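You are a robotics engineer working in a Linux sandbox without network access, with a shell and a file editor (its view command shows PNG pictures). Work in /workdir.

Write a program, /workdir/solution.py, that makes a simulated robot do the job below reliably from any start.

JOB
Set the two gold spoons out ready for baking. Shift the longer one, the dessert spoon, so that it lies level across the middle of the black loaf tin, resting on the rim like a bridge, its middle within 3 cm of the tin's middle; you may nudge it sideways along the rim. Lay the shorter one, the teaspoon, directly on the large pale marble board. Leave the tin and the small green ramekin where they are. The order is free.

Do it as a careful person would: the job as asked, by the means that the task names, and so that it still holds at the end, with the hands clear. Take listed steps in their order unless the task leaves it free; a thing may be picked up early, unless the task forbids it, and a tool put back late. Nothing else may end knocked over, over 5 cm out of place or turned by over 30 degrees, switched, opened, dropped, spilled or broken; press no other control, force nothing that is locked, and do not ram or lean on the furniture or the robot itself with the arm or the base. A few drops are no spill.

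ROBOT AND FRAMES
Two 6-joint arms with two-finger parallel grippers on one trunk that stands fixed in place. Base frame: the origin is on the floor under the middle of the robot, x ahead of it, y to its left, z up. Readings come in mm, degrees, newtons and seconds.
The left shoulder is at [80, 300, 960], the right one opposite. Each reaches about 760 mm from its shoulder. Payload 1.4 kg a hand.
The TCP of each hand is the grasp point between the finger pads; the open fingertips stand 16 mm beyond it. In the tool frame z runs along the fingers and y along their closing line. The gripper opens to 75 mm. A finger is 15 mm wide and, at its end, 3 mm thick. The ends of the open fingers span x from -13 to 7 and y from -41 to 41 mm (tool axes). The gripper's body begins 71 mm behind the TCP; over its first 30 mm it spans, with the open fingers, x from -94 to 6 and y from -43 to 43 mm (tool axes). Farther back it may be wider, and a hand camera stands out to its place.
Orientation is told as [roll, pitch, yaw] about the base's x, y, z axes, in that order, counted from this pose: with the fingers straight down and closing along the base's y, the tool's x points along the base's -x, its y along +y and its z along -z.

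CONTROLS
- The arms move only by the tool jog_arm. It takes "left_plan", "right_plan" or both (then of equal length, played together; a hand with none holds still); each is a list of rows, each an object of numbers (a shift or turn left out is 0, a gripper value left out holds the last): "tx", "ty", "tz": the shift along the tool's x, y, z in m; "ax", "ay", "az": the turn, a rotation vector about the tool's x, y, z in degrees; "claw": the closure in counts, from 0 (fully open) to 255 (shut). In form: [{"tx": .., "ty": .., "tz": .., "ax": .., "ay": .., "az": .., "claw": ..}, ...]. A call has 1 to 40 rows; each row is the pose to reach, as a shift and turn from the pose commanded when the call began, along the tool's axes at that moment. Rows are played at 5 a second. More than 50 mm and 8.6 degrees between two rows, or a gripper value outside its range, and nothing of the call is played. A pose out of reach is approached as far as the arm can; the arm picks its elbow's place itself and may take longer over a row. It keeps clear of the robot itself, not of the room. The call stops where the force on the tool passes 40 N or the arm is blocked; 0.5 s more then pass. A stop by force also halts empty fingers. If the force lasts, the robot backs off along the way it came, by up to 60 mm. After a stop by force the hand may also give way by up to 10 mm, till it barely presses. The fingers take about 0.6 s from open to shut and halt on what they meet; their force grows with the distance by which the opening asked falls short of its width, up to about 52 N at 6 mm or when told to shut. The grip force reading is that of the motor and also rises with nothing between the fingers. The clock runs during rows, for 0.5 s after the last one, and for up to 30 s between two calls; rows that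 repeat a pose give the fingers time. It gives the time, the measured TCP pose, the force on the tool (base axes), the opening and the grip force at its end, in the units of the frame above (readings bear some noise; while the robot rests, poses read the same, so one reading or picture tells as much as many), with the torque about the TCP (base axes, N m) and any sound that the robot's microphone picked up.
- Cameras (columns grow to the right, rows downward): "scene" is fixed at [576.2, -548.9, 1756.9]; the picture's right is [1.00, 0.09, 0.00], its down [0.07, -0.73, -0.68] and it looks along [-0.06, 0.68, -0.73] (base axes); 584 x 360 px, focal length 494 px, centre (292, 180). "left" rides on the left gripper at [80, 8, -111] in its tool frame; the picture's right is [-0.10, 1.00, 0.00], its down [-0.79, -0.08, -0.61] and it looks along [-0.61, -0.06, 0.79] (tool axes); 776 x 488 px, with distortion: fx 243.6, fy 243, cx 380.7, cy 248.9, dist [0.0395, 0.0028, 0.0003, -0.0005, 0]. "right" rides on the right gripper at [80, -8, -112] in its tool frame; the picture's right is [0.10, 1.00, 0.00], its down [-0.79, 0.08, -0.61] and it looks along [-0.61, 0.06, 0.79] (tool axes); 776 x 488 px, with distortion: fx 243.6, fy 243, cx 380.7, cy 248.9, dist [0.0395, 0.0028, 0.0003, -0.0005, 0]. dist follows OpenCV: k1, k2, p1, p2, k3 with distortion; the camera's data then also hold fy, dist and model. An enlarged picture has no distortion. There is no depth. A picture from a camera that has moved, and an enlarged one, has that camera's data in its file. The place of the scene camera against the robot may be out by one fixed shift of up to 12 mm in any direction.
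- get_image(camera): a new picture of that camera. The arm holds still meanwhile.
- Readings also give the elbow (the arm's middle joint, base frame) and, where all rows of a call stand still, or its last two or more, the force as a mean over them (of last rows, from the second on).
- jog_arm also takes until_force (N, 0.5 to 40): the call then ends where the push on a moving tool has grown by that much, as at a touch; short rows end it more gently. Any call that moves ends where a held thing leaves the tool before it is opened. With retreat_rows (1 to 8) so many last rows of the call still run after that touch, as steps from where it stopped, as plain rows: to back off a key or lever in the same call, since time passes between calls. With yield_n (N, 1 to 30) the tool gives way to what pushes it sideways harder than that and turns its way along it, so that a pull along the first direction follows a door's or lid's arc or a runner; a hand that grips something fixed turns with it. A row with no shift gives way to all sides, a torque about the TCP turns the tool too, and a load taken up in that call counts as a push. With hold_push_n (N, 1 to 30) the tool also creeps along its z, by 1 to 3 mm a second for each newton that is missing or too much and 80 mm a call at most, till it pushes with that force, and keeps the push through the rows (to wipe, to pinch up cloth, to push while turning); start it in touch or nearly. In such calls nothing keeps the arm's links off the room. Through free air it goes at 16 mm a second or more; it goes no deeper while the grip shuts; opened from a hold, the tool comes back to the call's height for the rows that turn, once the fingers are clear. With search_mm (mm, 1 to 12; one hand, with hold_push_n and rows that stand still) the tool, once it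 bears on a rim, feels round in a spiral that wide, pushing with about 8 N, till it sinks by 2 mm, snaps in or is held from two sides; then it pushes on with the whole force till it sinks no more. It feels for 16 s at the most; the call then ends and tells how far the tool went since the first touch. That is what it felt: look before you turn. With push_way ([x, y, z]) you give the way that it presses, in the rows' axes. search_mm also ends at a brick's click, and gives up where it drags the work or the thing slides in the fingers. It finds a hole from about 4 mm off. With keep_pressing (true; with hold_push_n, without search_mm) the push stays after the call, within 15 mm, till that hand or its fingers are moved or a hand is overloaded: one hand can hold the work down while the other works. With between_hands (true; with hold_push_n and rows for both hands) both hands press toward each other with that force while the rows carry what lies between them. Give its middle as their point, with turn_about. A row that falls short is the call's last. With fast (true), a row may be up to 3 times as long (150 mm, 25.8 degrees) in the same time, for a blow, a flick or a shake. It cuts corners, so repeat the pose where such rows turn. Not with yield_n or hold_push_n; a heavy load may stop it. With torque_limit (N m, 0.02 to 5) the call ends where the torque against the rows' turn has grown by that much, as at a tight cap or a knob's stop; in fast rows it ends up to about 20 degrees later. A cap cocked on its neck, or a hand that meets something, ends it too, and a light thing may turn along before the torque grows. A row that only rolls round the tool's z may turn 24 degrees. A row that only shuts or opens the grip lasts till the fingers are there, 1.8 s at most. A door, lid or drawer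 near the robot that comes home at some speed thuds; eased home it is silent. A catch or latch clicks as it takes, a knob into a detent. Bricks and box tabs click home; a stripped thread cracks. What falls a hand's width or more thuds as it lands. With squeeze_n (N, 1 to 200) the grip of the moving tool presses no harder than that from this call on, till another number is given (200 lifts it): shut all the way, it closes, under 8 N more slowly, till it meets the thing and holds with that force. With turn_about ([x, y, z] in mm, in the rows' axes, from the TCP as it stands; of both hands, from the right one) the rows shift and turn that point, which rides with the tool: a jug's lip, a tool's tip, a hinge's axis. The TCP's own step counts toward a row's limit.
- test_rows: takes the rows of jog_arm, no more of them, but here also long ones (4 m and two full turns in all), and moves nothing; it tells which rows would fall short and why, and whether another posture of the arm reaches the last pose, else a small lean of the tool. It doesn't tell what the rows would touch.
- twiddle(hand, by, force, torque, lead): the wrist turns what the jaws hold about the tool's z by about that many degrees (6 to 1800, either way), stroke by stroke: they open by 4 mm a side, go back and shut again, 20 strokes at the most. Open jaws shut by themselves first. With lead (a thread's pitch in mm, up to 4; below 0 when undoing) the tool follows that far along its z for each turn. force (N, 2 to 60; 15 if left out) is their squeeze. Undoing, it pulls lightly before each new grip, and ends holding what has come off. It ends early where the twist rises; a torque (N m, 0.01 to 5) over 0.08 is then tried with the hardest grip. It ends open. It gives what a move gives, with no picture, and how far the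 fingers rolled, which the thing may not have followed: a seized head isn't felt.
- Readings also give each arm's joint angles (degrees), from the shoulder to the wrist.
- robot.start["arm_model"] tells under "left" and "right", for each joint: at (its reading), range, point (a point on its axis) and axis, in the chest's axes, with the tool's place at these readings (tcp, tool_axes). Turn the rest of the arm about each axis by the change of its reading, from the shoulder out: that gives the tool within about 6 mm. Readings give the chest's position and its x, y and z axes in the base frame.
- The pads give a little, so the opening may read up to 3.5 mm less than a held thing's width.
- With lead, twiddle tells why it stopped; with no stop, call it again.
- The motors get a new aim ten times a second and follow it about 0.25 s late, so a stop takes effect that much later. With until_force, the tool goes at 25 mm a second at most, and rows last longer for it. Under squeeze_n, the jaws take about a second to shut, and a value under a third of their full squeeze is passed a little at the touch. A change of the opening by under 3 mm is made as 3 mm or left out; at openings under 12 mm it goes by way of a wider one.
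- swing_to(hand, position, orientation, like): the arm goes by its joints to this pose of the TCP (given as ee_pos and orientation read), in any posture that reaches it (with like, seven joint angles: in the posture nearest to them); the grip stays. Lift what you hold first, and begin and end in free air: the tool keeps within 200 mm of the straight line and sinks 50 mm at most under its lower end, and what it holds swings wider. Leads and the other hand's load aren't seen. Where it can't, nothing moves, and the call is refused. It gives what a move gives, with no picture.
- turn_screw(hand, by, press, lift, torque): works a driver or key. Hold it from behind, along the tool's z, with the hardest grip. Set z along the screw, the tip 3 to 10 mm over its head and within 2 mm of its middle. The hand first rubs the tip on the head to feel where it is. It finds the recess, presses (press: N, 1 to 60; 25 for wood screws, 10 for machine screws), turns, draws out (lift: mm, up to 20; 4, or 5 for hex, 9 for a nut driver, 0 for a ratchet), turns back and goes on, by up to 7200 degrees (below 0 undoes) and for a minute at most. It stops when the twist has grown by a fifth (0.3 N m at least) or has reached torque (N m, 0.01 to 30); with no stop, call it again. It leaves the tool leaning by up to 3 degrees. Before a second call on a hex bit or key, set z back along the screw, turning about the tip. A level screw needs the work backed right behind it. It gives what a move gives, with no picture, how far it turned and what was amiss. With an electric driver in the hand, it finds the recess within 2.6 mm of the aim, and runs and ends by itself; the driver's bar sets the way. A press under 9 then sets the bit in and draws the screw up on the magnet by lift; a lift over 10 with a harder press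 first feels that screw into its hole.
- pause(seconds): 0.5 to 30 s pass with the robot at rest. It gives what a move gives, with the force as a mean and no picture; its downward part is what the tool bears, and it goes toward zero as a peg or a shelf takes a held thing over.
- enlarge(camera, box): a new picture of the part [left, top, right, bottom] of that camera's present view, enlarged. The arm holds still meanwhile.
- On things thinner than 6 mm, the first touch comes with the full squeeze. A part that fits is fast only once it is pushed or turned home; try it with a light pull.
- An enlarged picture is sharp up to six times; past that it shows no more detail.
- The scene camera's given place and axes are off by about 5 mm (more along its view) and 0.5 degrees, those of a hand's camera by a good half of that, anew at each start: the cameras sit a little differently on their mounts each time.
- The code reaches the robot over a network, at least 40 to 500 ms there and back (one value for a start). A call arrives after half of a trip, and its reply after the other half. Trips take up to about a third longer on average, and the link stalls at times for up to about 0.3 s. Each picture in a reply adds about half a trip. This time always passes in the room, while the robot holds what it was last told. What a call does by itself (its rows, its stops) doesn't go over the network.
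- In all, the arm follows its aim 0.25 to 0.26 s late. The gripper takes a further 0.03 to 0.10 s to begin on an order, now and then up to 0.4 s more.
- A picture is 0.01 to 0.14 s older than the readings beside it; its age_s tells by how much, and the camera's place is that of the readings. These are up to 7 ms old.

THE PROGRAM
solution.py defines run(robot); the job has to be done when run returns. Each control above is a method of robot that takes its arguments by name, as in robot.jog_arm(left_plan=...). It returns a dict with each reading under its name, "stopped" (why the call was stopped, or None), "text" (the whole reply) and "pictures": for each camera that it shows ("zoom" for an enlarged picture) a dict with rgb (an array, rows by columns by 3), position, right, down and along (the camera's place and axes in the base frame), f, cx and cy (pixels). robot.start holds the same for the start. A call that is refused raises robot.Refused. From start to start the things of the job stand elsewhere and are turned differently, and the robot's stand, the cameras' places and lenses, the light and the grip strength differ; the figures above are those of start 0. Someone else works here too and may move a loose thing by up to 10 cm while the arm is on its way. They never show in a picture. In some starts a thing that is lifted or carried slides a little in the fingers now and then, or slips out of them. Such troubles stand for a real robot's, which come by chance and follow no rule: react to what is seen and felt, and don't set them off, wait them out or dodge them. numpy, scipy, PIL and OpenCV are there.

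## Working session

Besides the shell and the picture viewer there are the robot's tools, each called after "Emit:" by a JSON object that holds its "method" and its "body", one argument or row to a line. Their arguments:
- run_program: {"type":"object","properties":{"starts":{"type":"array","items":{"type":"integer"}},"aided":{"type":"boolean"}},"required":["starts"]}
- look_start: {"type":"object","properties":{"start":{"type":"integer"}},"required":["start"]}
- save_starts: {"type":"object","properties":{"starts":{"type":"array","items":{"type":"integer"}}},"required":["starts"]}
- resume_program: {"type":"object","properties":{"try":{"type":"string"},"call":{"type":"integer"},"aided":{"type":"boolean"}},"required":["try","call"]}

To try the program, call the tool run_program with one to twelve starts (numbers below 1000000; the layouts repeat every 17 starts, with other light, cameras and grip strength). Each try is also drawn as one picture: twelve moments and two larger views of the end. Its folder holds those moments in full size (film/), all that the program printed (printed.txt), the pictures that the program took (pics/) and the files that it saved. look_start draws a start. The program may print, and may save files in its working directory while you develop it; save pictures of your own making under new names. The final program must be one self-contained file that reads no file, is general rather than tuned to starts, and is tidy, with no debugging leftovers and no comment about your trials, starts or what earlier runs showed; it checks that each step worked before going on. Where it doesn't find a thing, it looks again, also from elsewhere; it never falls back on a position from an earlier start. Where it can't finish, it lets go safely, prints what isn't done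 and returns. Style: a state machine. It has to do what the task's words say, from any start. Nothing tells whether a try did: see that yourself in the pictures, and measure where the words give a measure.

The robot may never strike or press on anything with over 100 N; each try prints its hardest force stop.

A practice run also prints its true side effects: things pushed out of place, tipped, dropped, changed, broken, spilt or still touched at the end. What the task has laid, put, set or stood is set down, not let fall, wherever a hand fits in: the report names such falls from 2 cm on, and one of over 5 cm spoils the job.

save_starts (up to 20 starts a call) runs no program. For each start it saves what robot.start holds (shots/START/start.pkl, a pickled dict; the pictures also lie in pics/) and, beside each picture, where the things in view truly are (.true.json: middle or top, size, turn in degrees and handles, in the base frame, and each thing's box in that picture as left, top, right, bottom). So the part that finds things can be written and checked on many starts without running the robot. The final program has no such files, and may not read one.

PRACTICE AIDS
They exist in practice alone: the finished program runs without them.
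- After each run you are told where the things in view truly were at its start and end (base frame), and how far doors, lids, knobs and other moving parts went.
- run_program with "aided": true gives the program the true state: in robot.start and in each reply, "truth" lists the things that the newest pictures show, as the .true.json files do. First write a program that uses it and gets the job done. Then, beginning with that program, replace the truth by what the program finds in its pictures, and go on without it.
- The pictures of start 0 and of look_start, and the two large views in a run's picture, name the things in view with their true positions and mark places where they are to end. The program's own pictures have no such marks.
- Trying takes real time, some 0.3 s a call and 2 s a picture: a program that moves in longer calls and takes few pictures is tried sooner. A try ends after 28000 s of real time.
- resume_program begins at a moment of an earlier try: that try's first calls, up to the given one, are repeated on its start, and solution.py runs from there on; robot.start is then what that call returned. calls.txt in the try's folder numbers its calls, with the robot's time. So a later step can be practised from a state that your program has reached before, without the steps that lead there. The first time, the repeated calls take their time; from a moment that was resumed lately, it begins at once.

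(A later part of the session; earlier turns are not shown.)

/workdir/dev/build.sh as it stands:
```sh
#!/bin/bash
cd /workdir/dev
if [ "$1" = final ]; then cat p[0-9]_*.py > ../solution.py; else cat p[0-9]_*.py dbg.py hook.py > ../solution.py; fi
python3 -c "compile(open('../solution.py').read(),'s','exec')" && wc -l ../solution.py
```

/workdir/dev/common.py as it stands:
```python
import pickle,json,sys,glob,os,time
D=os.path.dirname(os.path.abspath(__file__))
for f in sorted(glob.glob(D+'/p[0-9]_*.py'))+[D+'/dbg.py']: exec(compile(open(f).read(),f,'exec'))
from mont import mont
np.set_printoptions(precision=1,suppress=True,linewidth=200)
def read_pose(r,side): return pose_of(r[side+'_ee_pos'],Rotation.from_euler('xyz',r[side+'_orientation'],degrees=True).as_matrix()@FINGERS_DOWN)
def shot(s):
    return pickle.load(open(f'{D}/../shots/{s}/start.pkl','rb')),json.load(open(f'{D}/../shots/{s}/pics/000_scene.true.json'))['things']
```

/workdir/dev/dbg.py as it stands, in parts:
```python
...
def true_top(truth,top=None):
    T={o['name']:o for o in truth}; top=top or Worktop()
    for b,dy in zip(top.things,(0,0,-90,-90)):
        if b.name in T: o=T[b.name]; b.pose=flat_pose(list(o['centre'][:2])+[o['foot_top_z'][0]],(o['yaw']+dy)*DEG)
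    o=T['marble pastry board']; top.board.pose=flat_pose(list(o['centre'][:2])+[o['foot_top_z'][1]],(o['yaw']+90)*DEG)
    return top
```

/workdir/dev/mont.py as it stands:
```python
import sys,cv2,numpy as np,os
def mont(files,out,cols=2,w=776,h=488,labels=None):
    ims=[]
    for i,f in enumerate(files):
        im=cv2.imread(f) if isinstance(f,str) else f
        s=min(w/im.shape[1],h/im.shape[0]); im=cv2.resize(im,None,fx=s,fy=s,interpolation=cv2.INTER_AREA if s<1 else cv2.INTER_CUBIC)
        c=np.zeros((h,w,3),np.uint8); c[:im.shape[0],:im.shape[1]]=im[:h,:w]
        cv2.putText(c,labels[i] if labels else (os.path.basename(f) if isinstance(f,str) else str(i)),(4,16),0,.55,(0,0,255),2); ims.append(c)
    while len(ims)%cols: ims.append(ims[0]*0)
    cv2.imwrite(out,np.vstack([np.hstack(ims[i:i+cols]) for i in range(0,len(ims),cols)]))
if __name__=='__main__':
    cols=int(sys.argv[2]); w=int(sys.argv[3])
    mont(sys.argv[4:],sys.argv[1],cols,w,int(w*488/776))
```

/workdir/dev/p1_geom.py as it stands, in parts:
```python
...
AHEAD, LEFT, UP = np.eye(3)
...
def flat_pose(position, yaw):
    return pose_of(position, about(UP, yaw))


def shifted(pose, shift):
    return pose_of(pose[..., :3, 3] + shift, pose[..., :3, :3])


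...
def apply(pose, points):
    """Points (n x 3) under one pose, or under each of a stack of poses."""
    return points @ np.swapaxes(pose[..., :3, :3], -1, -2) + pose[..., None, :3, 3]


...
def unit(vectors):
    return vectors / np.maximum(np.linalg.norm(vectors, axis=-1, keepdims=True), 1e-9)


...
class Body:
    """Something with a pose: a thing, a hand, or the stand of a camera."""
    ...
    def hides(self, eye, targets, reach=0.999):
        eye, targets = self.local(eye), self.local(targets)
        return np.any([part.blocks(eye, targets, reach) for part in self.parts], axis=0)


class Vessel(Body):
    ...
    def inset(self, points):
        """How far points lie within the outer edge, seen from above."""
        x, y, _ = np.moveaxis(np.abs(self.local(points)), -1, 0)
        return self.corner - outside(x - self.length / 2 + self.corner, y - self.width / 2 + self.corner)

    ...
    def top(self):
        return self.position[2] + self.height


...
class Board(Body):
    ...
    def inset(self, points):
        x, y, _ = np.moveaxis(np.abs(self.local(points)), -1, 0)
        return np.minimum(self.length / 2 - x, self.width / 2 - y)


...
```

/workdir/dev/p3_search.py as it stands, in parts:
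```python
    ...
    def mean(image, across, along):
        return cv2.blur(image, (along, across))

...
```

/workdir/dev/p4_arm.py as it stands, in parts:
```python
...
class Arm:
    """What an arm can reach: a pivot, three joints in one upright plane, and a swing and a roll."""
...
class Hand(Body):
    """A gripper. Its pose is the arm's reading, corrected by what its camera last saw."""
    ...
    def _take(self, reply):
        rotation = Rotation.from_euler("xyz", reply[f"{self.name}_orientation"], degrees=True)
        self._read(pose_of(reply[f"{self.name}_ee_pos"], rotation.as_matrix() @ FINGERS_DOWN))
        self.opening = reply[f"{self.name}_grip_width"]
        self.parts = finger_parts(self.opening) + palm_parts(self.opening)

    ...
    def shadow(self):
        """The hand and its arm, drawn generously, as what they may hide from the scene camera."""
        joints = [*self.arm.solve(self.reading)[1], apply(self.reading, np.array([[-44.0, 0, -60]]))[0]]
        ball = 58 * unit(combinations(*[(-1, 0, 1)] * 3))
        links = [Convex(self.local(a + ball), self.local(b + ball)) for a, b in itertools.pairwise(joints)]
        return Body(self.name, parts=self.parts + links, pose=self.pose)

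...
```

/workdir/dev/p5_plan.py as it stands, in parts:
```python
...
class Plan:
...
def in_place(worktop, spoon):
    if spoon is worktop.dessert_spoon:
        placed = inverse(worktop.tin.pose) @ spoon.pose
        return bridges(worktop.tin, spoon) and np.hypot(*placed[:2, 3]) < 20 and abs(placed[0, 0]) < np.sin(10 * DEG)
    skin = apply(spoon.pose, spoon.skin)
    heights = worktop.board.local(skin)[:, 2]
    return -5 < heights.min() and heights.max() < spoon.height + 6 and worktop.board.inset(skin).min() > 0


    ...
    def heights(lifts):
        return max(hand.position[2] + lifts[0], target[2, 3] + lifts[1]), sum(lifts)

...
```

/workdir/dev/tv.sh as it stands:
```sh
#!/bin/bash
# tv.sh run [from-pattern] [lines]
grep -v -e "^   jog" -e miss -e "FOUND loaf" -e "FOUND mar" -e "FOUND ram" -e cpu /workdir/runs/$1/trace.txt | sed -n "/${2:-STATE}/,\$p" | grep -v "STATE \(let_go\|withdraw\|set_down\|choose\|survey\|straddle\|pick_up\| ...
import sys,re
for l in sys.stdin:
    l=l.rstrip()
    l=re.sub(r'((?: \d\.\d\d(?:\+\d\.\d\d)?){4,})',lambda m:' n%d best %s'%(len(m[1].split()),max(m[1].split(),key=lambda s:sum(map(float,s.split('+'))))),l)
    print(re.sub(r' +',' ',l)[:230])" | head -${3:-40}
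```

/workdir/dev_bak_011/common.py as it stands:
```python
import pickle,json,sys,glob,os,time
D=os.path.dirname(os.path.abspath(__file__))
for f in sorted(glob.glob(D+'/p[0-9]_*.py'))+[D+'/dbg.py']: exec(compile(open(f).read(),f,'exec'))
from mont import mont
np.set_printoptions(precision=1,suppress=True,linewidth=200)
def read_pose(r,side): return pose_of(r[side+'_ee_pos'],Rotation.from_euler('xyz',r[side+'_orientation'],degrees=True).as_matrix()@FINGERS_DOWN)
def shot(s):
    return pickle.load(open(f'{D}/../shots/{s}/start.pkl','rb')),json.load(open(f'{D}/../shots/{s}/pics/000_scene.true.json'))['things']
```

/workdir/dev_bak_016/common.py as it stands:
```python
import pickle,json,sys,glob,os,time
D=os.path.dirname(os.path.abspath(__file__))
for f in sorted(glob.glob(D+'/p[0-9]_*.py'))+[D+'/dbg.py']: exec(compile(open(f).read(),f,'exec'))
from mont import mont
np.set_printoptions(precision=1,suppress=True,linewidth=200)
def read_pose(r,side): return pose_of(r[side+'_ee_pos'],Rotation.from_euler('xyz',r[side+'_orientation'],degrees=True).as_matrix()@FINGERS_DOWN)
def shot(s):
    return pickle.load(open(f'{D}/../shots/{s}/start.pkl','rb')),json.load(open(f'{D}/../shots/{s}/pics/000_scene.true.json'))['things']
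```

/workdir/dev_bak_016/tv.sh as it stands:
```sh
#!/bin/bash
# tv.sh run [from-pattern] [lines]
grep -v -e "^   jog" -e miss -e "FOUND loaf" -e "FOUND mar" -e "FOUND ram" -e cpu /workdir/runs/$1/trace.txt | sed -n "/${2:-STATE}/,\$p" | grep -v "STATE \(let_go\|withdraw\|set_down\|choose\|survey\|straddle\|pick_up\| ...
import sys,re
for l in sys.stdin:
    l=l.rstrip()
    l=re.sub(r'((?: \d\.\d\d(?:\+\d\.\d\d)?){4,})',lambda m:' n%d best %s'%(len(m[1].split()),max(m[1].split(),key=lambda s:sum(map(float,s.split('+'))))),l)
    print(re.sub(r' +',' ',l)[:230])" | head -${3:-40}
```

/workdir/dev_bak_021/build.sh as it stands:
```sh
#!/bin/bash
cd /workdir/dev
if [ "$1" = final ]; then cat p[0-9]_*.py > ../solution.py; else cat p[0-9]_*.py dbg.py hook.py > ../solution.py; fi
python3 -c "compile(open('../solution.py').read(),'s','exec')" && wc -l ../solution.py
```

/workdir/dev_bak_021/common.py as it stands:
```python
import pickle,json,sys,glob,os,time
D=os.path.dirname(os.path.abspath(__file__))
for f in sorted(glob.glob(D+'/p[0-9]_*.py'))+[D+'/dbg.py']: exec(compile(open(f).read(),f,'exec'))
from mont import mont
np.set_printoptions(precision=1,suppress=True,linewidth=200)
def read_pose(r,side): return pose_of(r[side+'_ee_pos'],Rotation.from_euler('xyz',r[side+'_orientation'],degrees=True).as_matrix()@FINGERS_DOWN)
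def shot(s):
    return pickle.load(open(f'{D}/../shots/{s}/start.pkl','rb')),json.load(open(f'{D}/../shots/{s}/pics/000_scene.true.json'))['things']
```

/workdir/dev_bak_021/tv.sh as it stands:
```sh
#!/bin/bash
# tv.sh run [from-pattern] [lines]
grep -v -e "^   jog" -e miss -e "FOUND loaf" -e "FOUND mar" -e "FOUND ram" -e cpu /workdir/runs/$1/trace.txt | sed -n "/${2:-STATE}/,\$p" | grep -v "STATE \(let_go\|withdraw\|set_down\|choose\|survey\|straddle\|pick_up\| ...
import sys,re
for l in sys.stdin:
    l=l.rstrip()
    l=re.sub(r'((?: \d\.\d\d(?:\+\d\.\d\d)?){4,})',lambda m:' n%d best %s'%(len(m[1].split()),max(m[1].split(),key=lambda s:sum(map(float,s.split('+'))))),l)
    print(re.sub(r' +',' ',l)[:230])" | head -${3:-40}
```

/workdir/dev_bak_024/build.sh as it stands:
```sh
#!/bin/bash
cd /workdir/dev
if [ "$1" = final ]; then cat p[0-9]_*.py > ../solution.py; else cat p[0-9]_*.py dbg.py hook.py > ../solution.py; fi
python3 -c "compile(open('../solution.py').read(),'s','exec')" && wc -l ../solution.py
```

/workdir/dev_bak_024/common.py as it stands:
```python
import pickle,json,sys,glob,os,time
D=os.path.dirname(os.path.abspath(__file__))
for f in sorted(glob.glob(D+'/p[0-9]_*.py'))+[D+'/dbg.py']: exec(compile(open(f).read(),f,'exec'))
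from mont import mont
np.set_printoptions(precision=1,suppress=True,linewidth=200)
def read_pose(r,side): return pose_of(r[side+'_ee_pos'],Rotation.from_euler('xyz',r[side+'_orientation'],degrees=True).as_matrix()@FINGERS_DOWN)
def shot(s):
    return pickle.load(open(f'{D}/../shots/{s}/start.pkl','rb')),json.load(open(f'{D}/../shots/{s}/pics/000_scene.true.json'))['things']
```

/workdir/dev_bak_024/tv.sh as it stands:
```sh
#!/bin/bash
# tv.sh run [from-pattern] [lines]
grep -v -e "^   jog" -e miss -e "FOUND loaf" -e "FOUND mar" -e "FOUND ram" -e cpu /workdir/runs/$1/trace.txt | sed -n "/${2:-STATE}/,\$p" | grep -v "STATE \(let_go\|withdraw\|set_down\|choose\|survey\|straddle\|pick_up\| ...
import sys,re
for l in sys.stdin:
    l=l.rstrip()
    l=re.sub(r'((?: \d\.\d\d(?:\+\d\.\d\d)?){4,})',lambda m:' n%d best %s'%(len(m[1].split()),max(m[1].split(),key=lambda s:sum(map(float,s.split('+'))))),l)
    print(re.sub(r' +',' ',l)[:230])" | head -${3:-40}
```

```bash
cd /workdir/dev; ./tv.sh 026_start224 "SEARCH 5" 50 | grep -v -e "FOUND dess" -e LOOK | cut -c1-170; for s in 231 987654 4001 230 237; do echo == $s; ./tv.sh 026_start$s STATE 80 | grep -e SEARCH -e CONFIRM | cut -c1-150; done; ls ../runs/026_start224/*search*
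```

```text
 SEARCH 5 scene loa 0.81 | ram 0.84 | des 0.93 | tea 0.81
 FOUND teaspoon [ 722.5 -330.6 963.5] yaw -150.3 pitch -0.0 roll -0
 plan teaspoon right cost 8.1 tilt -56 roll 21 along -2 goal [ 588.8 -349.9 921.5] -150 0 margin 50
STATE approach call 46
 REG 6 err [ 7.5 -8.5 -11.6] [ 2.3 1.8 -1.5] 1.00/127 0.93/94 0.72/46 0.78/50
 CONFIRM 7 True tea 0.81+0.68 teaspoon [ 722.4 -330.5 963.5] yaw -150.4 pitch -0.0 roll -0
 plan teaspoon right cost 6.5 tilt -56 roll 14 along 4 goal [ 588.8 -349.9 921.5] -150 0 margin 50
 SEARCH 12 scene loa 0.81 | ram 0.91 | des 0.93 | tea n98 best 0.66
 FOUND teaspoon [ 589.1 -350.4 926.8] yaw -153.9 pitch -4.7 roll -4
 plan teaspoon right cost 0.3 tilt -38 roll 0 along -8 goal [ 589.1 -349.9 921.4] -154 0 margin 50
STATE approach call 95
 REG 13 err [ 4.8 -6.4 -8.2] [ 2.2 1.4 -2.1] 0.99/132 1.00/54 0.92/36 0.94/48
 CONFIRM 14 True tea n20 best 0.59+0.84 teaspoon [ 584.2 -352.7 927.6] yaw -152.0 pitch -0.1 roll -5
 plan teaspoon right cost 0.1 tilt -32 roll 0 along -8 goal [ 589.1 -349.9 921.4] -152 0 margin 50
 SEARCH 19 scene loa 0.80 | ram 0.89 | des 0.94 | tea n98 best 0.72
 FOUND teaspoon [ 600.4 -350.4 921.7] yaw -154.7 pitch -5.4 roll -3
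== 231
 SEARCH 0 scene loa 0.85 | ram 0.79 | des 0.93 | tea 0.61 0.81
 CONFIRM 2 True des 0.92+0.66 dessert spoon [525.4 -15.7 993.7] yaw -14.2 pitch 0.0 roll -0
 SEARCH 5 scene loa 0.84 | ram 0.79 | des 0.90 | tea 0.64 0.82
 CONFIRM 7 True tea 0.64+0.00 0.81+0.80 teaspoon [602.3 256.9 965.9] yaw -13.7 pitch 0.0 roll -0
 SEARCH 12 scene loa 0.89 | ram 0.87 | des 0.90 | tea n60 best 0.52
== 987654
 SEARCH 0 scene loa 0.85 | ram 0.84 | des 0.95 | tea 0.67 0.82
 CONFIRM 2 True des 0.96+0.71 dessert spoon [557. -20.2 995.2] yaw -1.8 pitch 0.0 roll -0
 SEARCH 5 scene loa 0.85 | ram 0.85 | des 0.94 | tea 0.57 0.62 0.82
 CONFIRM 7 True tea 0.62+0.00 0.62+0.00 0.82+0.82 teaspoon [572.7 265.7 967.3] yaw -1.4 pitch 0.0 roll -0
 SEARCH 12 scene loa 0.84 | ram 0.92 | des 0.94 | tea 0.92
== 4001
 SEARCH 0 scene loa 0.92 | ram 0.89 | des 0.41 0.93 | tea 0.88
 CONFIRM 2 True des 0.40+0.00 0.93+0.75 dessert spoon [ 613.2 -139.1 1005.3] yaw 36.7 pitch 0.0 roll 0
 SEARCH 5 scene loa 0.91 | ram 0.86 | des 0.94 | tea 0.88
 CONFIRM 7 True tea 0.90+0.85 teaspoon [450.1 95.2 977.3] yaw 36.8 pitch 0.0 roll 0
 SEARCH 12 scene loa 0.91 | ram 0.88 | des 0.94 | tea 0.87
== 230
 SEARCH 0 scene loa 0.93 | ram 0.88 | des 0.49 0.94 | tea 0.94
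 CONFIRM 2 True des 0.50+0.00 0.94+0.70 dessert spoon [ 625.8 -124. 1003. ] yaw 14.7 pitch 0.0 roll 0
 SEARCH 5 scene loa 0.92 | ram 0.88 | des 0.95 | tea 0.94
 CONFIRM 7 True tea 0.94+0.81 teaspoon [561.3 153.3 974.9] yaw 15.0 pitch 0.0 roll 0
 SEARCH 12 scene loa 0.92 | ram 0.86 | des 0.95 | tea 0.93
== 237
 SEARCH 0 scene loa 0.87 | ram 0.89 | des 0.38 0.89 | tea 0.90
 CONFIRM 2 True des 0.39+0.00 0.87+0.89 dessert spoon [502.4 17.1 999.1] yaw -132.5 pitch -0.0 roll 0
 SEARCH 5 scene loa 0.87 | ram 0.88 | des 0.90 | tea 0.89
 CONFIRM 7 True tea 0.85+0.80 teaspoon [ 704.6 -182.7 970.9] yaw -132.4 pitch 0.0 roll 0
 SEARCH 12 scene loa 0.88 | ram 0.86 | des 0.90 | tea 0.82
../runs/026_start224/look00_search.jpg
../runs/026_start224/look05_search.jpg
../runs/026_start224/look12_search.jpg
../runs/026_start224/look19_search.jpg
```

View /workdir/runs/026_start224/film.png

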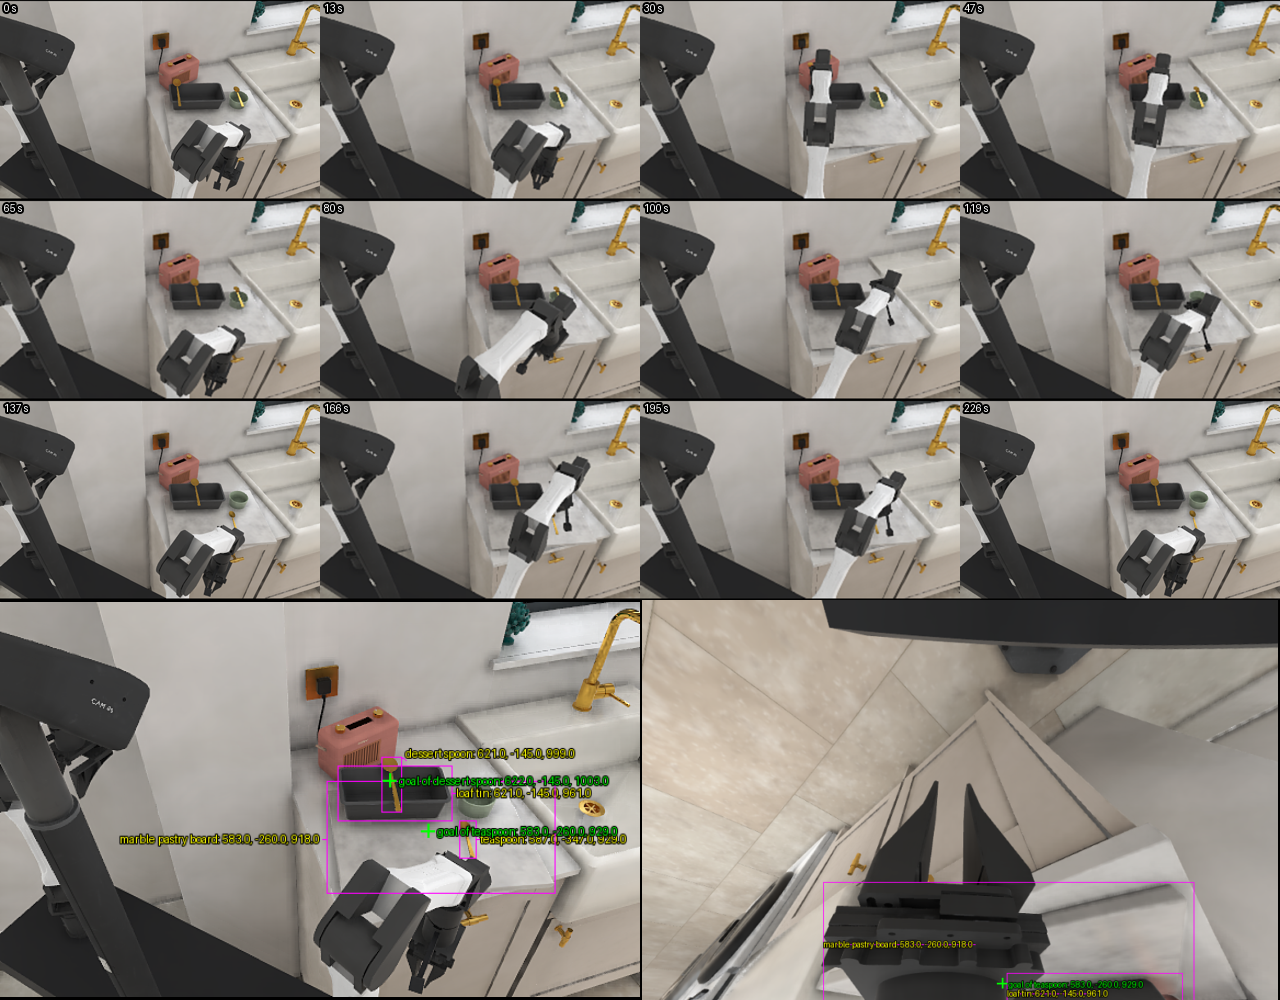

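```bash
cd /workdir/runs/026_start224; grep -A6 "SEARCH 12" trace.txt | cut -c1-260; grep "CONFIRM 14" trace.txt | cut -c1-400; grep -e "LOOK 1[5-8]" trace.txt | cut -c1-220; python3 -c "
import cv2
im=cv2.imread('look14_confirm.jpg'); print(im.shape); cv2.imwrite('/tmp/m.jpg',cv2.resize(im,None,fx=.66,fy=.66,interpolation=cv2.INTER_AREA))"
```

```text
 SEARCH 12 scene loa 0.81 | ram 0.91 | des 0.93 | tea 0.58 0.25 0.57 0.50 0.12 0.10 0.50 0.36 0.47 0.59 0.65 0.42 0.22 0.30 0.49 0.46 0.45 0.59 0.52 0.55 0.62 0.36 0.44 0.60 0.40 0.60 0.08 0.16 0.09 0.03 0.12 0.04 0.03 0.07 0.08 0.07 0.02 0.09 0.04 0.09 0.00 0
  FOUND loaf tin [ 630.5 -151.8  921.4] yaw 119.7 pitch 0.0 roll 0
  FOUND ramekin [ 721.1 -330.4  921.4] yaw 0.0 pitch 0.0 roll 0
  FOUND marble board [ 592.3 -266.7  921.4] yaw 123.0 pitch -0.0 roll 0
  FOUND dessert spoon [ 631.7 -151.3  991.4] yaw -150.6 pitch -0.0 roll -0
  FOUND teaspoon [ 589.1 -350.4  926.8] yaw -153.9 pitch -4.7 roll -4
  cpu 15.4
 CONFIRM 14 True tea 0.49+0.79 0.51+0.66 0.60+0.78 0.59+0.84 0.61+0.77 0.37+0.66 0.31+0.63 0.31+0.63 0.43+0.65 0.40+0.62 0.40+0.61 0.45+0.75 0.45+0.72 0.45+0.77 0.40+0.70 0.37+0.72 0.33+0.64 0.46+0.77 0.49+0.77 0.44+0.78 teaspoon [ 584.2 -352.7  927.6] yaw -152.0 pitch -0.1 roll -5
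 LOOK 15 err [ 3.6 -6.6 -7.6] [ 1.7  2.2 -2.3] grip off [-0.5  0.  24.5] [ 0.3 -0.7 -0.3] 0.98/57 0.95/43 0.96/27 0.76/78 teaspoon [ 583.8 -353.1  927.4] yaw -151.7 pitch -0.1 roll -5
 LOOK 16 err [ 3.1 -4.6 -6.5] [ 1.1  2.8 -2.2] grip off [-1.  -1.9  2.5] [ 0.3 -0.6  0.1] 0.93/44 0.93/29 0.89/19 0.75/76 teaspoon [ 583.7 -353.1  927.3] yaw -151.8 pitch -0.1 roll -5
 LOOK 17 err [ 3.1 -4.6 -6.7] [ 1.5  2.6 -2.2] grip off [-0.2  0.2  1. ] [-0.5 -0.5  0.5] 0.78/67 1.00/30 0.90/29 0.86/50 teaspoon [ 583.2 -352.9  932.9] yaw -152.2 pitch 0.7 roll -6
 LOOK 18 err [ 3.2 -5.2 -6.7] [ 1.5  2.5 -2.5] grip off [0.5 0.1 1.3] [-0.1 -1.   0.6] 0.94/64 1.00/29 0.90/31 0.86/50 teaspoon [ 589.7 -351.9  938. ] yaw -152.8 pitch 1.7 roll -5
(730, 2351, 3)
```

View /tmp/m.jpg

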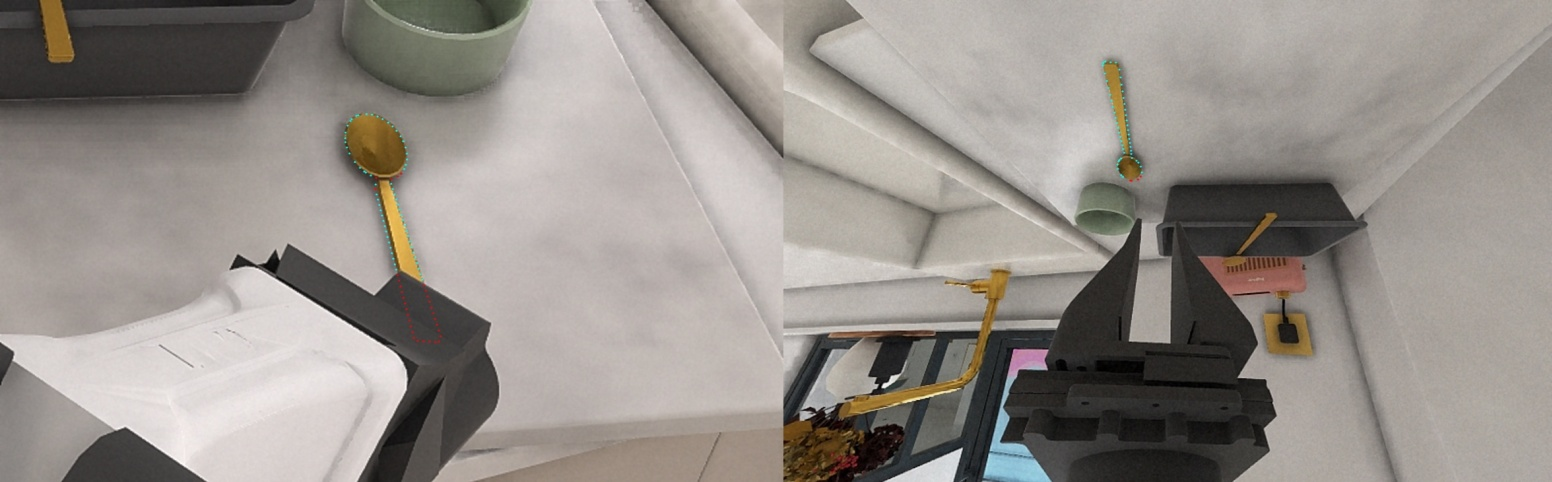

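```bash
cd /workdir/dev; cat > shadowtest.py <<'E'
from common import *
class R:
    def __init__(s,st): s.start=st
n=0;out=[]
for d in sorted(os.listdir('../shots'),key=int):
    st,tr=shot(d)
    try: top=true_top(tr)
    except Exception as e: continue
    hands=[]
    for k in('left','right'):
        h=Hand.__new__(Hand); Body.__init__(h,k); h.arm=Arm(st,k); h.reading=h.pose; h._take(st); hands.append(h)
    eye=np.array(st['pictures']['scene']['position']); n+=1
    def hid(): return [np.any([h.shadow().hides(eye,apply(sp.pose,sp.skin)) for h in hands],0).mean().round(2) for sp in top.spoons]
    a=hid()
    for h in hands:
        o=unit((h.position-h.arm.pivot)*(AHEAD+LEFT)); h.pose=h.reading=shifted(h.reading,20*UP-45*o)
    b=hid()
    if max(a+b)>0: print(d,int(d)%17,*a,'parked',*b)
print(n)
E
python3 shadowtest.py
```

```text
1 1 0.21 0.0 parked 0.0 0.0
8 8 0.0 0.0 parked 0.0 0.08
9 9 0.0 0.69 parked 0.0 0.14
49 15 0.41 0.0 parked 0.06 0.0
60 9 0.0 0.59 parked 0.0 0.48
65 14 0.0 0.66 parked 0.0 0.56
77
```

```bash
cd /workdir/dev; python3 - <<'E'
s=open('p5_plan.py').read()
a="""    return -5 < heights.min() and heights.max() < spoon.height + 6 and worktop.board.inset(skin).min() > 0
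"""
b="""    return (-5 < heights.min() and heights.max() < spoon.height + 10 and worktop.board.inset(skin).min() > 0
            and all(vessel.inset(spoon.position) < vessel.rim + vessel.taper for vessel in worktop.vessels))
"""
assert a in s; open('p5_plan.py','w').write(s.replace(a,b))
E
./build.sh; python3 - <<'E'
import os; os.chdir('/workdir/dev'); __file__='/workdir/dev/common.py'
import sys; sys.path.insert(0,'.')
from common import *
st,tr=shot(0); top=true_top(tr); sp=top.teaspoon
for name,p in(('rim',sp.pose),('board',top.board.pose),('in tin',shifted(top.tin.pose,4*UP))):
    sp.pose=p; print(name,in_place(top,sp))
sp.pose=flat_pose([701,297,926],-.4); print('laid',in_place(top,sp))
E
```

```text
1590 ../solution.py
rim False
board True
in tin False
laid True
```

Emit:
{"method": "run_program", "body": {
  "starts": [1001,2002,3003,4004,5005,6006,7007,8008,9009,10010,11011,12012]
}}

```text
start 1001: the program ran to its end; ended at 115 s after 84 calls; force stops 0; side effects: none; picture: runs/027_start1001/film.png
truly, at the start (base frame, mm): dessert spoon middle [639.0, -176.0, 999.0], turned 125.0 degrees; loaf tin middle [589.0, -107.0, 961.0], turned 125.0 degrees; teaspoon middle [481.0, 62.0, 972.0], turned 126.0 degrees; marble pastry board middle [616.0, 11.0, 918.0], turned 39.0 degrees; ramekin middle [481.0, 62.0, 947.0], turned 35.0 degrees; radio volume knob middle [770.0, 314.0, 1042.0], turned to 0.0 degrees (shut 0.0, open 210.0); radio middle [827.0, 291.0, 972.0], turned -27.0 degrees
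truly, at the end (base frame, mm): dessert spoon middle [586.0, -106.0, 999.0], turned 126.0 degrees; loaf tin middle [589.0, -107.0, 961.0], turned 125.0 degrees; teaspoon middle [557.0, 146.0, 929.0], turned 111.0 degrees; marble pastry board middle [616.0, 11.0, 918.0], turned 38.0 degrees; ramekin middle [481.0, 62.0, 947.0], turned 36.0 degrees; radio volume knob middle [770.0, 314.0, 1042.0], turned to 0.0 degrees (shut 0.0, open 210.0)
truly, parts that move: radio volume knob turns from 0 (shut) to 210 (open) degrees: 0 at the start, 0 to 0 on the way, 0 at the end; radio tuning knob turns from 0 (shut) to 240 (open) degrees: 0 at the start, 0 to 0 on the way, 0 at the end
Done: the dessert spoon lies across the middle of the tin.
Done: the teaspoon lies on the board.

start 2002: the program ran to its end; ended at 136 s after 82 calls; force stops 0; side effects: none; picture: runs/027_start2002/film.png
truly, at the start (base frame, mm): dessert spoon middle [528.0, -49.0, 999.0], turned 80.0 degrees; loaf tin middle [542.0, 35.0, 961.0], turned 80.0 degrees; teaspoon middle [586.0, 231.0, 972.0], turned 80.0 degrees; marble pastry board middle [644.0, 99.0, 918.0], turned -7.0 degrees; ramekin middle [585.0, 231.0, 947.0], turned -10.0 degrees
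truly, at the end (base frame, mm): dessert spoon middle [541.0, 35.0, 999.0], turned 81.0 degrees; loaf tin middle [542.0, 35.0, 961.0], turned 80.0 degrees; teaspoon middle [699.0, 247.0, 929.0], turned 69.0 degrees; marble pastry board middle [644.0, 99.0, 918.0], turned -7.0 degrees; ramekin middle [585.0, 231.0, 947.0], turned -10.0 degrees
truly, parts that move: radio volume knob turns from 0 (shut) to 210 (open) degrees: 0 at the start, 0 to 0 on the way, 0 at the end; radio tuning knob turns from 0 (shut) to 240 (open) degrees: 0 at the start, 0 to 0 on the way, 0 at the end
Done: the dessert spoon lies across the middle of the tin.
Done: the teaspoon lies on the board.

start 3003: the program ran to its end; ended at 145 s after 89 calls; force stops 0; side effects: none; picture: runs/027_start3003/film.png
truly, at the start (base frame, mm): dessert spoon middle [607.0, -39.0, 999.0], turned 94.0 degrees; loaf tin middle [600.0, 45.0, 961.0], turned 94.0 degrees; teaspoon middle [595.0, 246.0, 972.0], turned 94.0 degrees; marble pastry board middle [684.0, 132.0, 918.0], turned 7.0 degrees; ramekin middle [595.0, 246.0, 947.0], turned 4.0 degrees
truly, at the end (base frame, mm): dessert spoon middle [600.0, 44.0, 999.0], turned 94.0 degrees; loaf tin middle [600.0, 45.0, 961.0], turned 94.0 degrees; teaspoon middle [702.0, 298.0, 929.0], turned 93.0 degrees; marble pastry board middle [684.0, 132.0, 918.0], turned 7.0 degrees; ramekin middle [595.0, 246.0, 947.0], turned 4.0 degrees
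truly, parts that move: radio volume knob turns from 0 (shut) to 210 (open) degrees: 0 at the start, 0 to 0 on the way, 0 at the end; radio tuning knob turns from 0 (shut) to 240 (open) degrees: 0 at the start, 0 to 0 on the way, 0 at the end
Done: the dessert spoon lies across the middle of the tin.
Done: the teaspoon lies on the board.

start 4004: the program ran to its end; ended at 160 s after 116 calls; force stops 0; side effects: none; picture: runs/027_start4004/film.png
truly, at the start (base frame, mm): dessert spoon middle [621.0, -116.0, 999.0], turned 105.0 degrees; loaf tin middle [598.0, -34.0, 961.0], turned 105.0 degrees; teaspoon middle [554.0, 161.0, 972.0], turned 106.0 degrees; marble pastry board middle [663.0, 67.0, 918.0], turned 18.0 degrees; ramekin middle [554.0, 161.0, 947.0], turned 16.0 degrees
truly, at the end (base frame, mm): dessert spoon middle [596.0, -35.0, 999.0], turned 106.0 degrees; loaf tin middle [598.0, -34.0, 961.0], turned 105.0 degrees; teaspoon middle [660.0, 217.0, 929.0], turned 89.0 degrees; marble pastry board middle [663.0, 67.0, 918.0], turned 18.0 degrees; ramekin middle [554.0, 161.0, 947.0], turned 16.0 degrees
truly, parts that move: radio tuning knob turns from 0 (shut) to 240 (open) degrees: 0 at the start, 0 to 0 on the way, 0 at the end; radio volume knob turns from 0 (shut) to 210 (open) degrees: 0 at the start, 0 to 0 on the way, 0 at the end
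CARRY: the left arm stopped in row 2 (left hand): the held thing left the tool; the commanded pose is now the measured one
Done: the dessert spoon lies across the middle of the tin.
Done: the teaspoon lies on the board.

start 5005: the program ran to its end; ended at 137 s after 82 calls; force stops 0; side effects: none; picture: runs/027_start5005/film.png
truly, at the start (base frame, mm): dessert spoon middle [618.0, -190.0, 999.0], turned 104.0 degrees; loaf tin middle [597.0, -107.0, 961.0], turned 104.0 degrees; teaspoon middle [559.0, 89.0, 972.0], turned 104.0 degrees; marble pastry board middle [665.0, -8.0, 918.0], turned 17.0 degrees; ramekin middle [559.0, 89.0, 947.0], turned 14.0 degrees
truly, at the end (base frame, mm): dessert spoon middle [596.0, -109.0, 999.0], turned 102.0 degrees; loaf tin middle [597.0, -107.0, 961.0], turned 104.0 degrees; teaspoon middle [671.0, 148.0, 929.0], turned 90.0 degrees; marble pastry board middle [665.0, -8.0, 918.0], turned 17.0 degrees; ramekin middle [559.0, 89.0, 947.0], turned 14.0 degrees
truly, parts that move: radio tuning knob turns from 0 (shut) to 240 (open) degrees: 0 at the start, 0 to 0 on the way, 0 at the end; radio volume knob turns from 0 (shut) to 210 (open) degrees: 0 at the start, 0 to 0 on the way, 0 at the end
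Done: the dessert spoon lies across the middle of the tin.
Done: the teaspoon lies on the board.

start 6006: the program ran to its end; ended at 133 s after 85 calls; force stops 0; side effects: none; picture: runs/027_start6006/film.png
truly, at the start (base frame, mm): dessert spoon middle [556.0, -26.0, 999.0], turned 89.0 degrees; loaf tin middle [557.0, 59.0, 961.0], turned 89.0 degrees; teaspoon middle [572.0, 259.0, 972.0], turned 89.0 degrees; marble pastry board middle [649.0, 137.0, 918.0], turned 2.0 degrees; ramekin middle [572.0, 259.0, 947.0], turned -1.0 degrees
truly, at the end (base frame, mm): dessert spoon middle [555.0, 60.0, 999.0], turned 88.0 degrees; loaf tin middle [557.0, 59.0, 961.0], turned 89.0 degrees; teaspoon middle [701.0, 282.0, 929.0], turned 75.0 degrees; marble pastry board middle [649.0, 137.0, 918.0], turned 2.0 degrees; ramekin middle [572.0, 259.0, 947.0], turned -1.0 degrees
truly, parts that move: radio volume knob turns from 0 (shut) to 210 (open) degrees: 0 at the start, 0 to 0 on the way, 0 at the end; radio tuning knob turns from 0 (shut) to 240 (open) degrees: 0 at the start, 0 to 0 on the way, 0 at the end
Done: the dessert spoon lies across the middle of the tin.
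Done: the teaspoon lies on the board.

start 7007: the program ran to its end; ended at 131 s after 86 calls; force stops 0; side effects: none; picture: runs/027_start7007/film.png
truly, at the start (base frame, mm): dessert spoon middle [578.0, -72.0, 999.0], turned -60.0 degrees; loaf tin middle [621.0, -145.0, 961.0], turned -60.0 degrees; teaspoon middle [713.0, -323.0, 972.0], turned -60.0 degrees; marble pastry board middle [583.0, -260.0, 918.0], turned -147.0 degrees; dishwasher door middle [505.0, -365.0, 524.0], turned to 0.0 degrees (shut 0.0, open 88.0); ramekin middle [713.0, -323.0, 947.0], turned -150.0 degrees
truly, at the end (base frame, mm): dessert spoon middle [622.0, -147.0, 999.0], turned -60.0 degrees; loaf tin middle [621.0, -145.0, 961.0], turned -60.0 degrees; teaspoon middle [579.0, -343.0, 929.0], turned -57.0 degrees; marble pastry board middle [583.0, -260.0, 918.0], turned -147.0 degrees
truly, parts that move: dishwasher door turns from 0 (shut) to 88 (open) degrees: 0 at the start, 0 to 0 on the way, 0 at the end; radio volume knob turns from 0 (shut) to 210 (open) degrees: 0 at the start, 0 to 0 on the way, 0 at the end; radio tuning knob turns from 0 (shut) to 240 (open) degrees: 0 at the start, 0 to 0 on the way, 0 at the end
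Done: the dessert spoon lies across the middle of the tin.
Done: the teaspoon lies on the board.

start 8008: the program ran to its end; ended at 121 s after 80 calls; force stops 0; side effects: none; picture: runs/027_start8008/film.png
truly, at the start (base frame, mm): dessert spoon middle [604.0, -178.0, 999.0], turned 121.0 degrees; loaf tin middle [560.0, -106.0, 961.0], turned 121.0 degrees; teaspoon middle [466.0, 71.0, 972.0], turned 121.0 degrees; marble pastry board middle [596.0, 9.0, 918.0], turned 34.0 degrees; ramekin middle [466.0, 71.0, 947.0], turned 31.0 degrees; radio volume knob middle [700.0, 314.0, 1042.0], turned to 0.0 degrees (shut 0.0, open 210.0); radio middle [756.0, 291.0, 972.0], turned -27.0 degrees; radio cord middle [767.0, 370.0, 964.0]; dishwasher door middle [505.0, -82.0, 524.0], turned to 0.0 degrees (shut 0.0, open 88.0); radio tuning knob middle [807.0, 259.0, 1042.0], turned to 0.0 degrees (shut 0.0, open 240.0)
truly, at the end (base frame, mm): dessert spoon middle [556.0, -104.0, 999.0], turned 120.0 degrees; loaf tin middle [560.0, -106.0, 961.0], turned 121.0 degrees; teaspoon middle [550.0, 166.0, 929.0], turned 107.0 degrees; marble pastry board middle [596.0, 9.0, 918.0], turned 34.0 degrees; ramekin middle [466.0, 71.0, 947.0], turned 31.0 degrees; radio volume knob middle [700.0, 314.0, 1042.0], turned to 0.0 degrees (shut 0.0, open 210.0); radio middle [756.0, 291.0, 972.0], turned -27.0 degrees; radio cord middle [767.0, 370.0, 964.0]
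truly, parts that move: radio volume knob turns from 0 (shut) to 210 (open) degrees: 0 at the start, 0 to 0 on the way, 0 at the end; dishwasher door turns from 0 (shut) to 88 (open) degrees: 0 at the start, 0 to 0 on the way, 0 at the end; radio tuning knob turns from 0 (shut) to 240 (open) degrees: 0 at the start, 0 to 0 on the way, 0 at the end
Done: the dessert spoon lies across the middle of the tin.
Done: the teaspoon lies on the board.

start 9009: the program ran to its end; ended at 114 s after 85 calls; force stops 0; side effects: none; picture: runs/027_start9009/film.png
truly, at the start (base frame, mm): dessert spoon middle [495.0, 12.0, 999.0], turned -43.0 degrees; loaf tin middle [558.0, -45.0, 961.0], turned -43.0 degrees; teaspoon middle [698.0, -188.0, 972.0], turned -43.0 degrees; marble pastry board middle [556.0, -165.0, 918.0], turned -130.0 degrees; ramekin middle [698.0, -188.0, 947.0], turned -132.0 degrees; dishwasher door middle [505.0, -294.0, 524.0], turned to 0.0 degrees (shut 0.0, open 88.0)
truly, at the end (base frame, mm): dessert spoon middle [558.0, -44.0, 999.0], turned -42.0 degrees; loaf tin middle [558.0, -45.0, 961.0], turned -43.0 degrees; teaspoon middle [579.0, -246.0, 929.0], turned -42.0 degrees; marble pastry board middle [556.0, -165.0, 918.0], turned -130.0 degrees
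truly, parts that move: dishwasher door turns from 0 (shut) to 88 (open) degrees: 0 at the start, 0 to 0 on the way, 0 at the end; radio volume knob turns from 0 (shut) to 210 (open) degrees: 0 at the start, 0 to 0 on the way, 0 at the end; radio tuning knob turns from 0 (shut) to 240 (open) degrees: 0 at the start, 0 to 0 on the way, 0 at the end
Done: the dessert spoon lies across the middle of the tin.
Done: the teaspoon lies on the board.

start 10010: the program ran to its end; ended at 125 s after 91 calls; force stops 0; side effects: none; picture: runs/027_start10010/film.png
truly, at the start (base frame, mm): dessert spoon middle [593.0, -131.0, 999.0], turned 97.0 degrees; loaf tin middle [581.0, -47.0, 961.0], turned 97.0 degrees; teaspoon middle [565.0, 153.0, 972.0], turned 98.0 degrees; marble pastry board middle [660.0, 44.0, 918.0], turned 10.0 degrees; ramekin middle [565.0, 153.0, 947.0], turned 8.0 degrees
truly, at the end (base frame, mm): dessert spoon middle [578.0, -48.0, 999.0], turned 97.0 degrees; loaf tin middle [581.0, -47.0, 961.0], turned 97.0 degrees; teaspoon middle [688.0, 205.0, 929.0], turned 86.0 degrees; marble pastry board middle [660.0, 44.0, 918.0], turned 10.0 degrees; ramekin middle [565.0, 153.0, 947.0], turned 7.0 degrees
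truly, parts that move: radio tuning knob turns from 0 (shut) to 240 (open) degrees: 0 at the start, 0 to 0 on the way, 0 at the end; radio volume knob turns from 0 (shut) to 210 (open) degrees: 0 at the start, 0 to 0 on the way, 0 at the end
Done: the dessert spoon lies across the middle of the tin.
Done: the teaspoon lies on the board.

start 11011: the program ran to its end; ended at 124 s after 85 calls; force stops 0; side effects: none; picture: runs/027_start11011/film.png
truly, at the start (base frame, mm): dessert spoon middle [694.0, 57.0, 999.0], turned 135.0 degrees; loaf tin middle [634.0, 117.0, 961.0], turned 135.0 degrees; teaspoon middle [500.0, 266.0, 972.0], turned 135.0 degrees; marble pastry board middle [641.0, 237.0, 918.0], turned 48.0 degrees; ramekin middle [500.0, 266.0, 947.0], turned 45.0 degrees; dishwasher start button middle [720.0, 1.0, 871.0], slid to -0.0 (shut 0.0, open 2.0)
truly, at the end (base frame, mm): dessert spoon middle [635.0, 111.0, 999.0], turned 144.0 degrees; loaf tin middle [634.0, 117.0, 961.0], turned 135.0 degrees; teaspoon middle [567.0, 367.0, 929.0], turned 124.0 degrees; marble pastry board middle [641.0, 237.0, 918.0], turned 48.0 degrees; ramekin middle [500.0, 266.0, 947.0], turned 45.0 degrees; dishwasher start button middle [720.0, 1.0, 871.0], slid to -0.0 (shut 0.0, open 2.0)
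truly, parts that move: dishwasher start button slides from 0 (shut) to 2 (open) mm: -0 at the start, -0 to -0 on the way, -0 at the end; radio tuning knob turns from 0 (shut) to 240 (open) degrees: 0 at the start, 0 to 0 on the way, 0 at the end; radio volume knob turns from 0 (shut) to 210 (open) degrees: 0 at the start, 0 to 0 on the way, 0 at the end
Done: the dessert spoon lies across the middle of the tin.
Done: the teaspoon lies on the board.

start 12012: the program ran to its end; ended at 196 s after 115 calls; force stops 0; side effects: none; picture: runs/027_start12012/film.png
truly, at the start (base frame, mm): dessert spoon middle [528.0, -10.0, 999.0], turned 76.0 degrees; loaf tin middle [548.0, 73.0, 961.0], turned 76.0 degrees; teaspoon middle [605.0, 265.0, 972.0], turned 77.0 degrees; marble pastry board middle [654.0, 130.0, 918.0], turned -10.0 degrees; ramekin middle [604.0, 265.0, 947.0], turned -14.0 degrees; dishwasher door middle [549.0, 85.0, 524.0], turned to 0.0 degrees (shut 0.0, open 88.0)
truly, at the end (base frame, mm): dessert spoon middle [549.0, 77.0, 999.0], turned 76.0 degrees; loaf tin middle [548.0, 73.0, 961.0], turned 76.0 degrees; teaspoon middle [615.0, 326.0, 929.0], turned 79.0 degrees; marble pastry board middle [654.0, 130.0, 918.0], turned -11.0 degrees; ramekin middle [604.0, 265.0, 947.0], turned -13.0 degrees
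truly, parts that move: dishwasher door turns from 0 (shut) to 88 (open) degrees: 0 at the start, 0 to 0 on the way, 0 at the end; radio volume knob turns from 0 (shut) to 210 (open) degrees: 0 at the start, 0 to 0 on the way, 0 at the end; radio tuning knob turns from 0 (shut) to 240 (open) degrees: 0 at the start, 0 to 0 on the way, 0 at the end
CARRY: the left arm stopped in row 2 (left hand): the held thing left the tool; the commanded pose is now the measured one
Done: the dessert spoon lies across the middle of the tin.
Done: the teaspoon lies on the board.
```

```bash
cd /workdir/dev; for s in 4004 12012; do echo == $s; ./tv.sh 027_start$s "CONFIRM 7" 30 | grep -v -e "FOUND dess" | sed -E 's/err \[[^]]*\] \[[^]]*\] //' | cut -c1-165; done; for d in ../runs/027_start*; do echo -n "$(basename $d | cut -c10-): "; grep SEARCH $d/trace.txt | tail -1 | python3 -c "
import sys
l=sys.stdin.read().split('| tea')[1].split(); print(len(l),max(l),end='; ')"; done; echo; ./build.sh final; awk 'length>120' ../solution.py | wc -l; tail -4 ../solution.py; cp ../solution.py final_028.txt
```

```text
== 4004
 CONFIRM 7 True tea 0.88+0.82 teaspoon [536.4 160.3 967.6] yaw 15.4 pitch 0.0 roll -0
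 plan teaspoon left cost 2.5 tilt 44 roll 0 along -2 goal [644.7 218.9 925.6] 3 0 margin 46
 LOOK 8 grip off [-0. 0.4 22.1] [ 0.6 0. -0.6] 0.93/100 0.98/121 1.00/29 0.98/62 teaspoon [536.8 160.2 967.6] yaw 16.0 pitch 0.2 roll 0
 LOOK 9 grip off [-0.2 -0. -1.7] [ 0.4 -0.2 0.2] 0.76/80 0.92/101 0.96/25 0.73/52 teaspoon [536.8 160.2 967.7] yaw 16.1 pitch 0.2 roll 0
 SETBACK the left arm stopped in row 2 (left hand): the held thing left the tool; the commanded pose is now the measured one
 SEARCH 10 scene loa 0.94 | ram 0.90 | des 0.96 | tea n5 best 0.90
 FOUND teaspoon [540.1 159.8 967.7] yaw 13.5 pitch -0.0 roll -0
 plan teaspoon left cost 4.2 tilt 41 roll 0 along -1 goal [644.8 218.8 925.7] 1 0 margin 44
STATE approach call 73
 REG 11 0.98/111 0.98/81 0.57/35 0.98/45
 CONFIRM 12 True tea 0.90+0.80 teaspoon [540.2 159.8 967.7] yaw 13.5 pitch 0.0 roll -0
 plan teaspoon left cost 4.4 tilt 44 roll 0 along -2 goal [644.8 218.8 925.7] 2 0 margin 44
 LOOK 13 grip off [-0.2 -2.5 21.7] [ 0.4 0.4 -0.6] 0.94/106 0.96/128 1.00/32 0.92/61 teaspoon [540.5 159.8 967.7] yaw 14.1 pitch 0.1 roll 0
 LOOK 14 grip off [1.7 1.3 1.2] [ 0.1 -0.4 0.3] 0.81/83 0.95/112 0.96/26 0.71/55 teaspoon [540.5 159.7 967.7] yaw 14.3 pitch 0.1 roll 0
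 LOOK 15 grip off [ 3.4 -0.5 3. ] [-0.2 -1.1 0.2] 0.94/99 0.97/117 0.97/31 0.56/43 teaspoon [539.8 159.1 983.7] yaw 14.5 pitch 0.9 roll 1
 LOOK 16 grip off [1.8 0.1 3. ] [-0.1 -1.5 0.2] 0.66/35 0.79/113 0.86/7 0.60/40 teaspoon [643.7 217.9 979.1] yaw 0.8 pitch 1.6 roll 1
 SEARCH 17 scene loa 0.94 | ram 0.90 | des 0.96 | tea 0.94
 FOUND teaspoon [641.2 215.3 925.7] yaw -0.6 pitch -0.0 roll -0
== 12012
 CONFIRM 7 True tea 0.76+0.00 0.87+0.83 teaspoon [607.2 262.7 964.9] yaw -13.7 pitch 0.0 roll -0
 plan teaspoon left cost 12.9 tilt 38 roll -7 along -7 goal [603.9 325.6 922.9] -2 0 margin 15
 LOOK 8 grip off [-0.7 4.7 25.7] [0.1 0.2 0.4] 0.99/109 0.96/117 0.64/36 1.00/66 teaspoon [606.8 262.3 965. ] yaw -13.6 pitch 0.1 roll 0
 LOOK 9 grip off [ 0.6 -0.7 0.7] [ 0.1 -0.4 0.3] 0.91/82 0.98/100 1.00/31 0.88/59 teaspoon [606.9 262. 965.1] yaw -13.4 pitch 0.2 roll 0
 SETBACK the left arm stopped in row 2 (left hand): the held thing left the tool; the commanded pose is now the measured one
 SEARCH 10 scene loa 0.88 | ram 0.90 | des 0.94 | tea n5 best 0.87
 FOUND teaspoon [608.2 259.6 965. ] yaw -12.5 pitch 0.0 roll -0
 plan teaspoon left cost 13.6 tilt 38 roll -7 along -7 goal [616.9 325.1 923. ] -13 0 margin 17
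STATE approach call 76
 REG 11 0.89/138 0.94/85 0.98/59 1.00/48
 CONFIRM 12 True tea 0.87+0.83 teaspoon [608.2 259.6 965. ] yaw -12.5 pitch 0.0 roll -0
 plan teaspoon left cost 13.6 tilt 38 roll -7 along -7 goal [616.9 325.1 923. ] -12 0 margin 17
 LOOK 13 grip off [ 0.3 2.6 19.7] [-0.2 0.8 0. ] 0.99/109 0.97/120 0.64/36 1.00/66 teaspoon [608.1 259.2 965. ] yaw -12.4 pitch 0.1 roll 0
 LOOK 14 grip off [-1. 2. -1.4] [-0.2 -0.2 0.5] 0.92/74 0.97/102 1.00/31 0.86/58 teaspoon [608.3 258.9 965. ] yaw -12.2 pitch 0.1 roll 0
 LOOK 15 grip off [-1.6 -0.2 -0. ] [-0. -0.3 0.1] 0.98/111 0.98/124 0.74/35 0.76/41 teaspoon [608.7 259.5 979.9] yaw -12.2 pitch 0.4 roll 0
 LOOK 16 grip off [-2.6 -0.7 -0.1] [-0.1 -0.6 0.3] 0.98/66 0.98/112 1.00/14 0.83/41 teaspoon [619.2 326. 983.5] yaw -12.7 pitch 0.9 roll 0
 SEARCH 17 scene loa 0.89 | ram 0.90 | des 0.93 | tea 0.74 0.19
 FOUND teaspoon [617.6 323.3 922.9] yaw -11.5 pitch 0.0 roll -0
1001: 1 0.87; 10010: 1 0.86; 11011: 1 0.86; 12012: 2 0.74; 2002: 1 0.80; 3003: 1 0.89; 4004: 1 0.94; 5005: 1 0.93; 6006: 1 0.89; 7007: 1 0.92; 8008: 1 0.93; 9009: 1 0.85; 
1481 ../solution.py
0


def run(robot):
    Job(robot).run()
```

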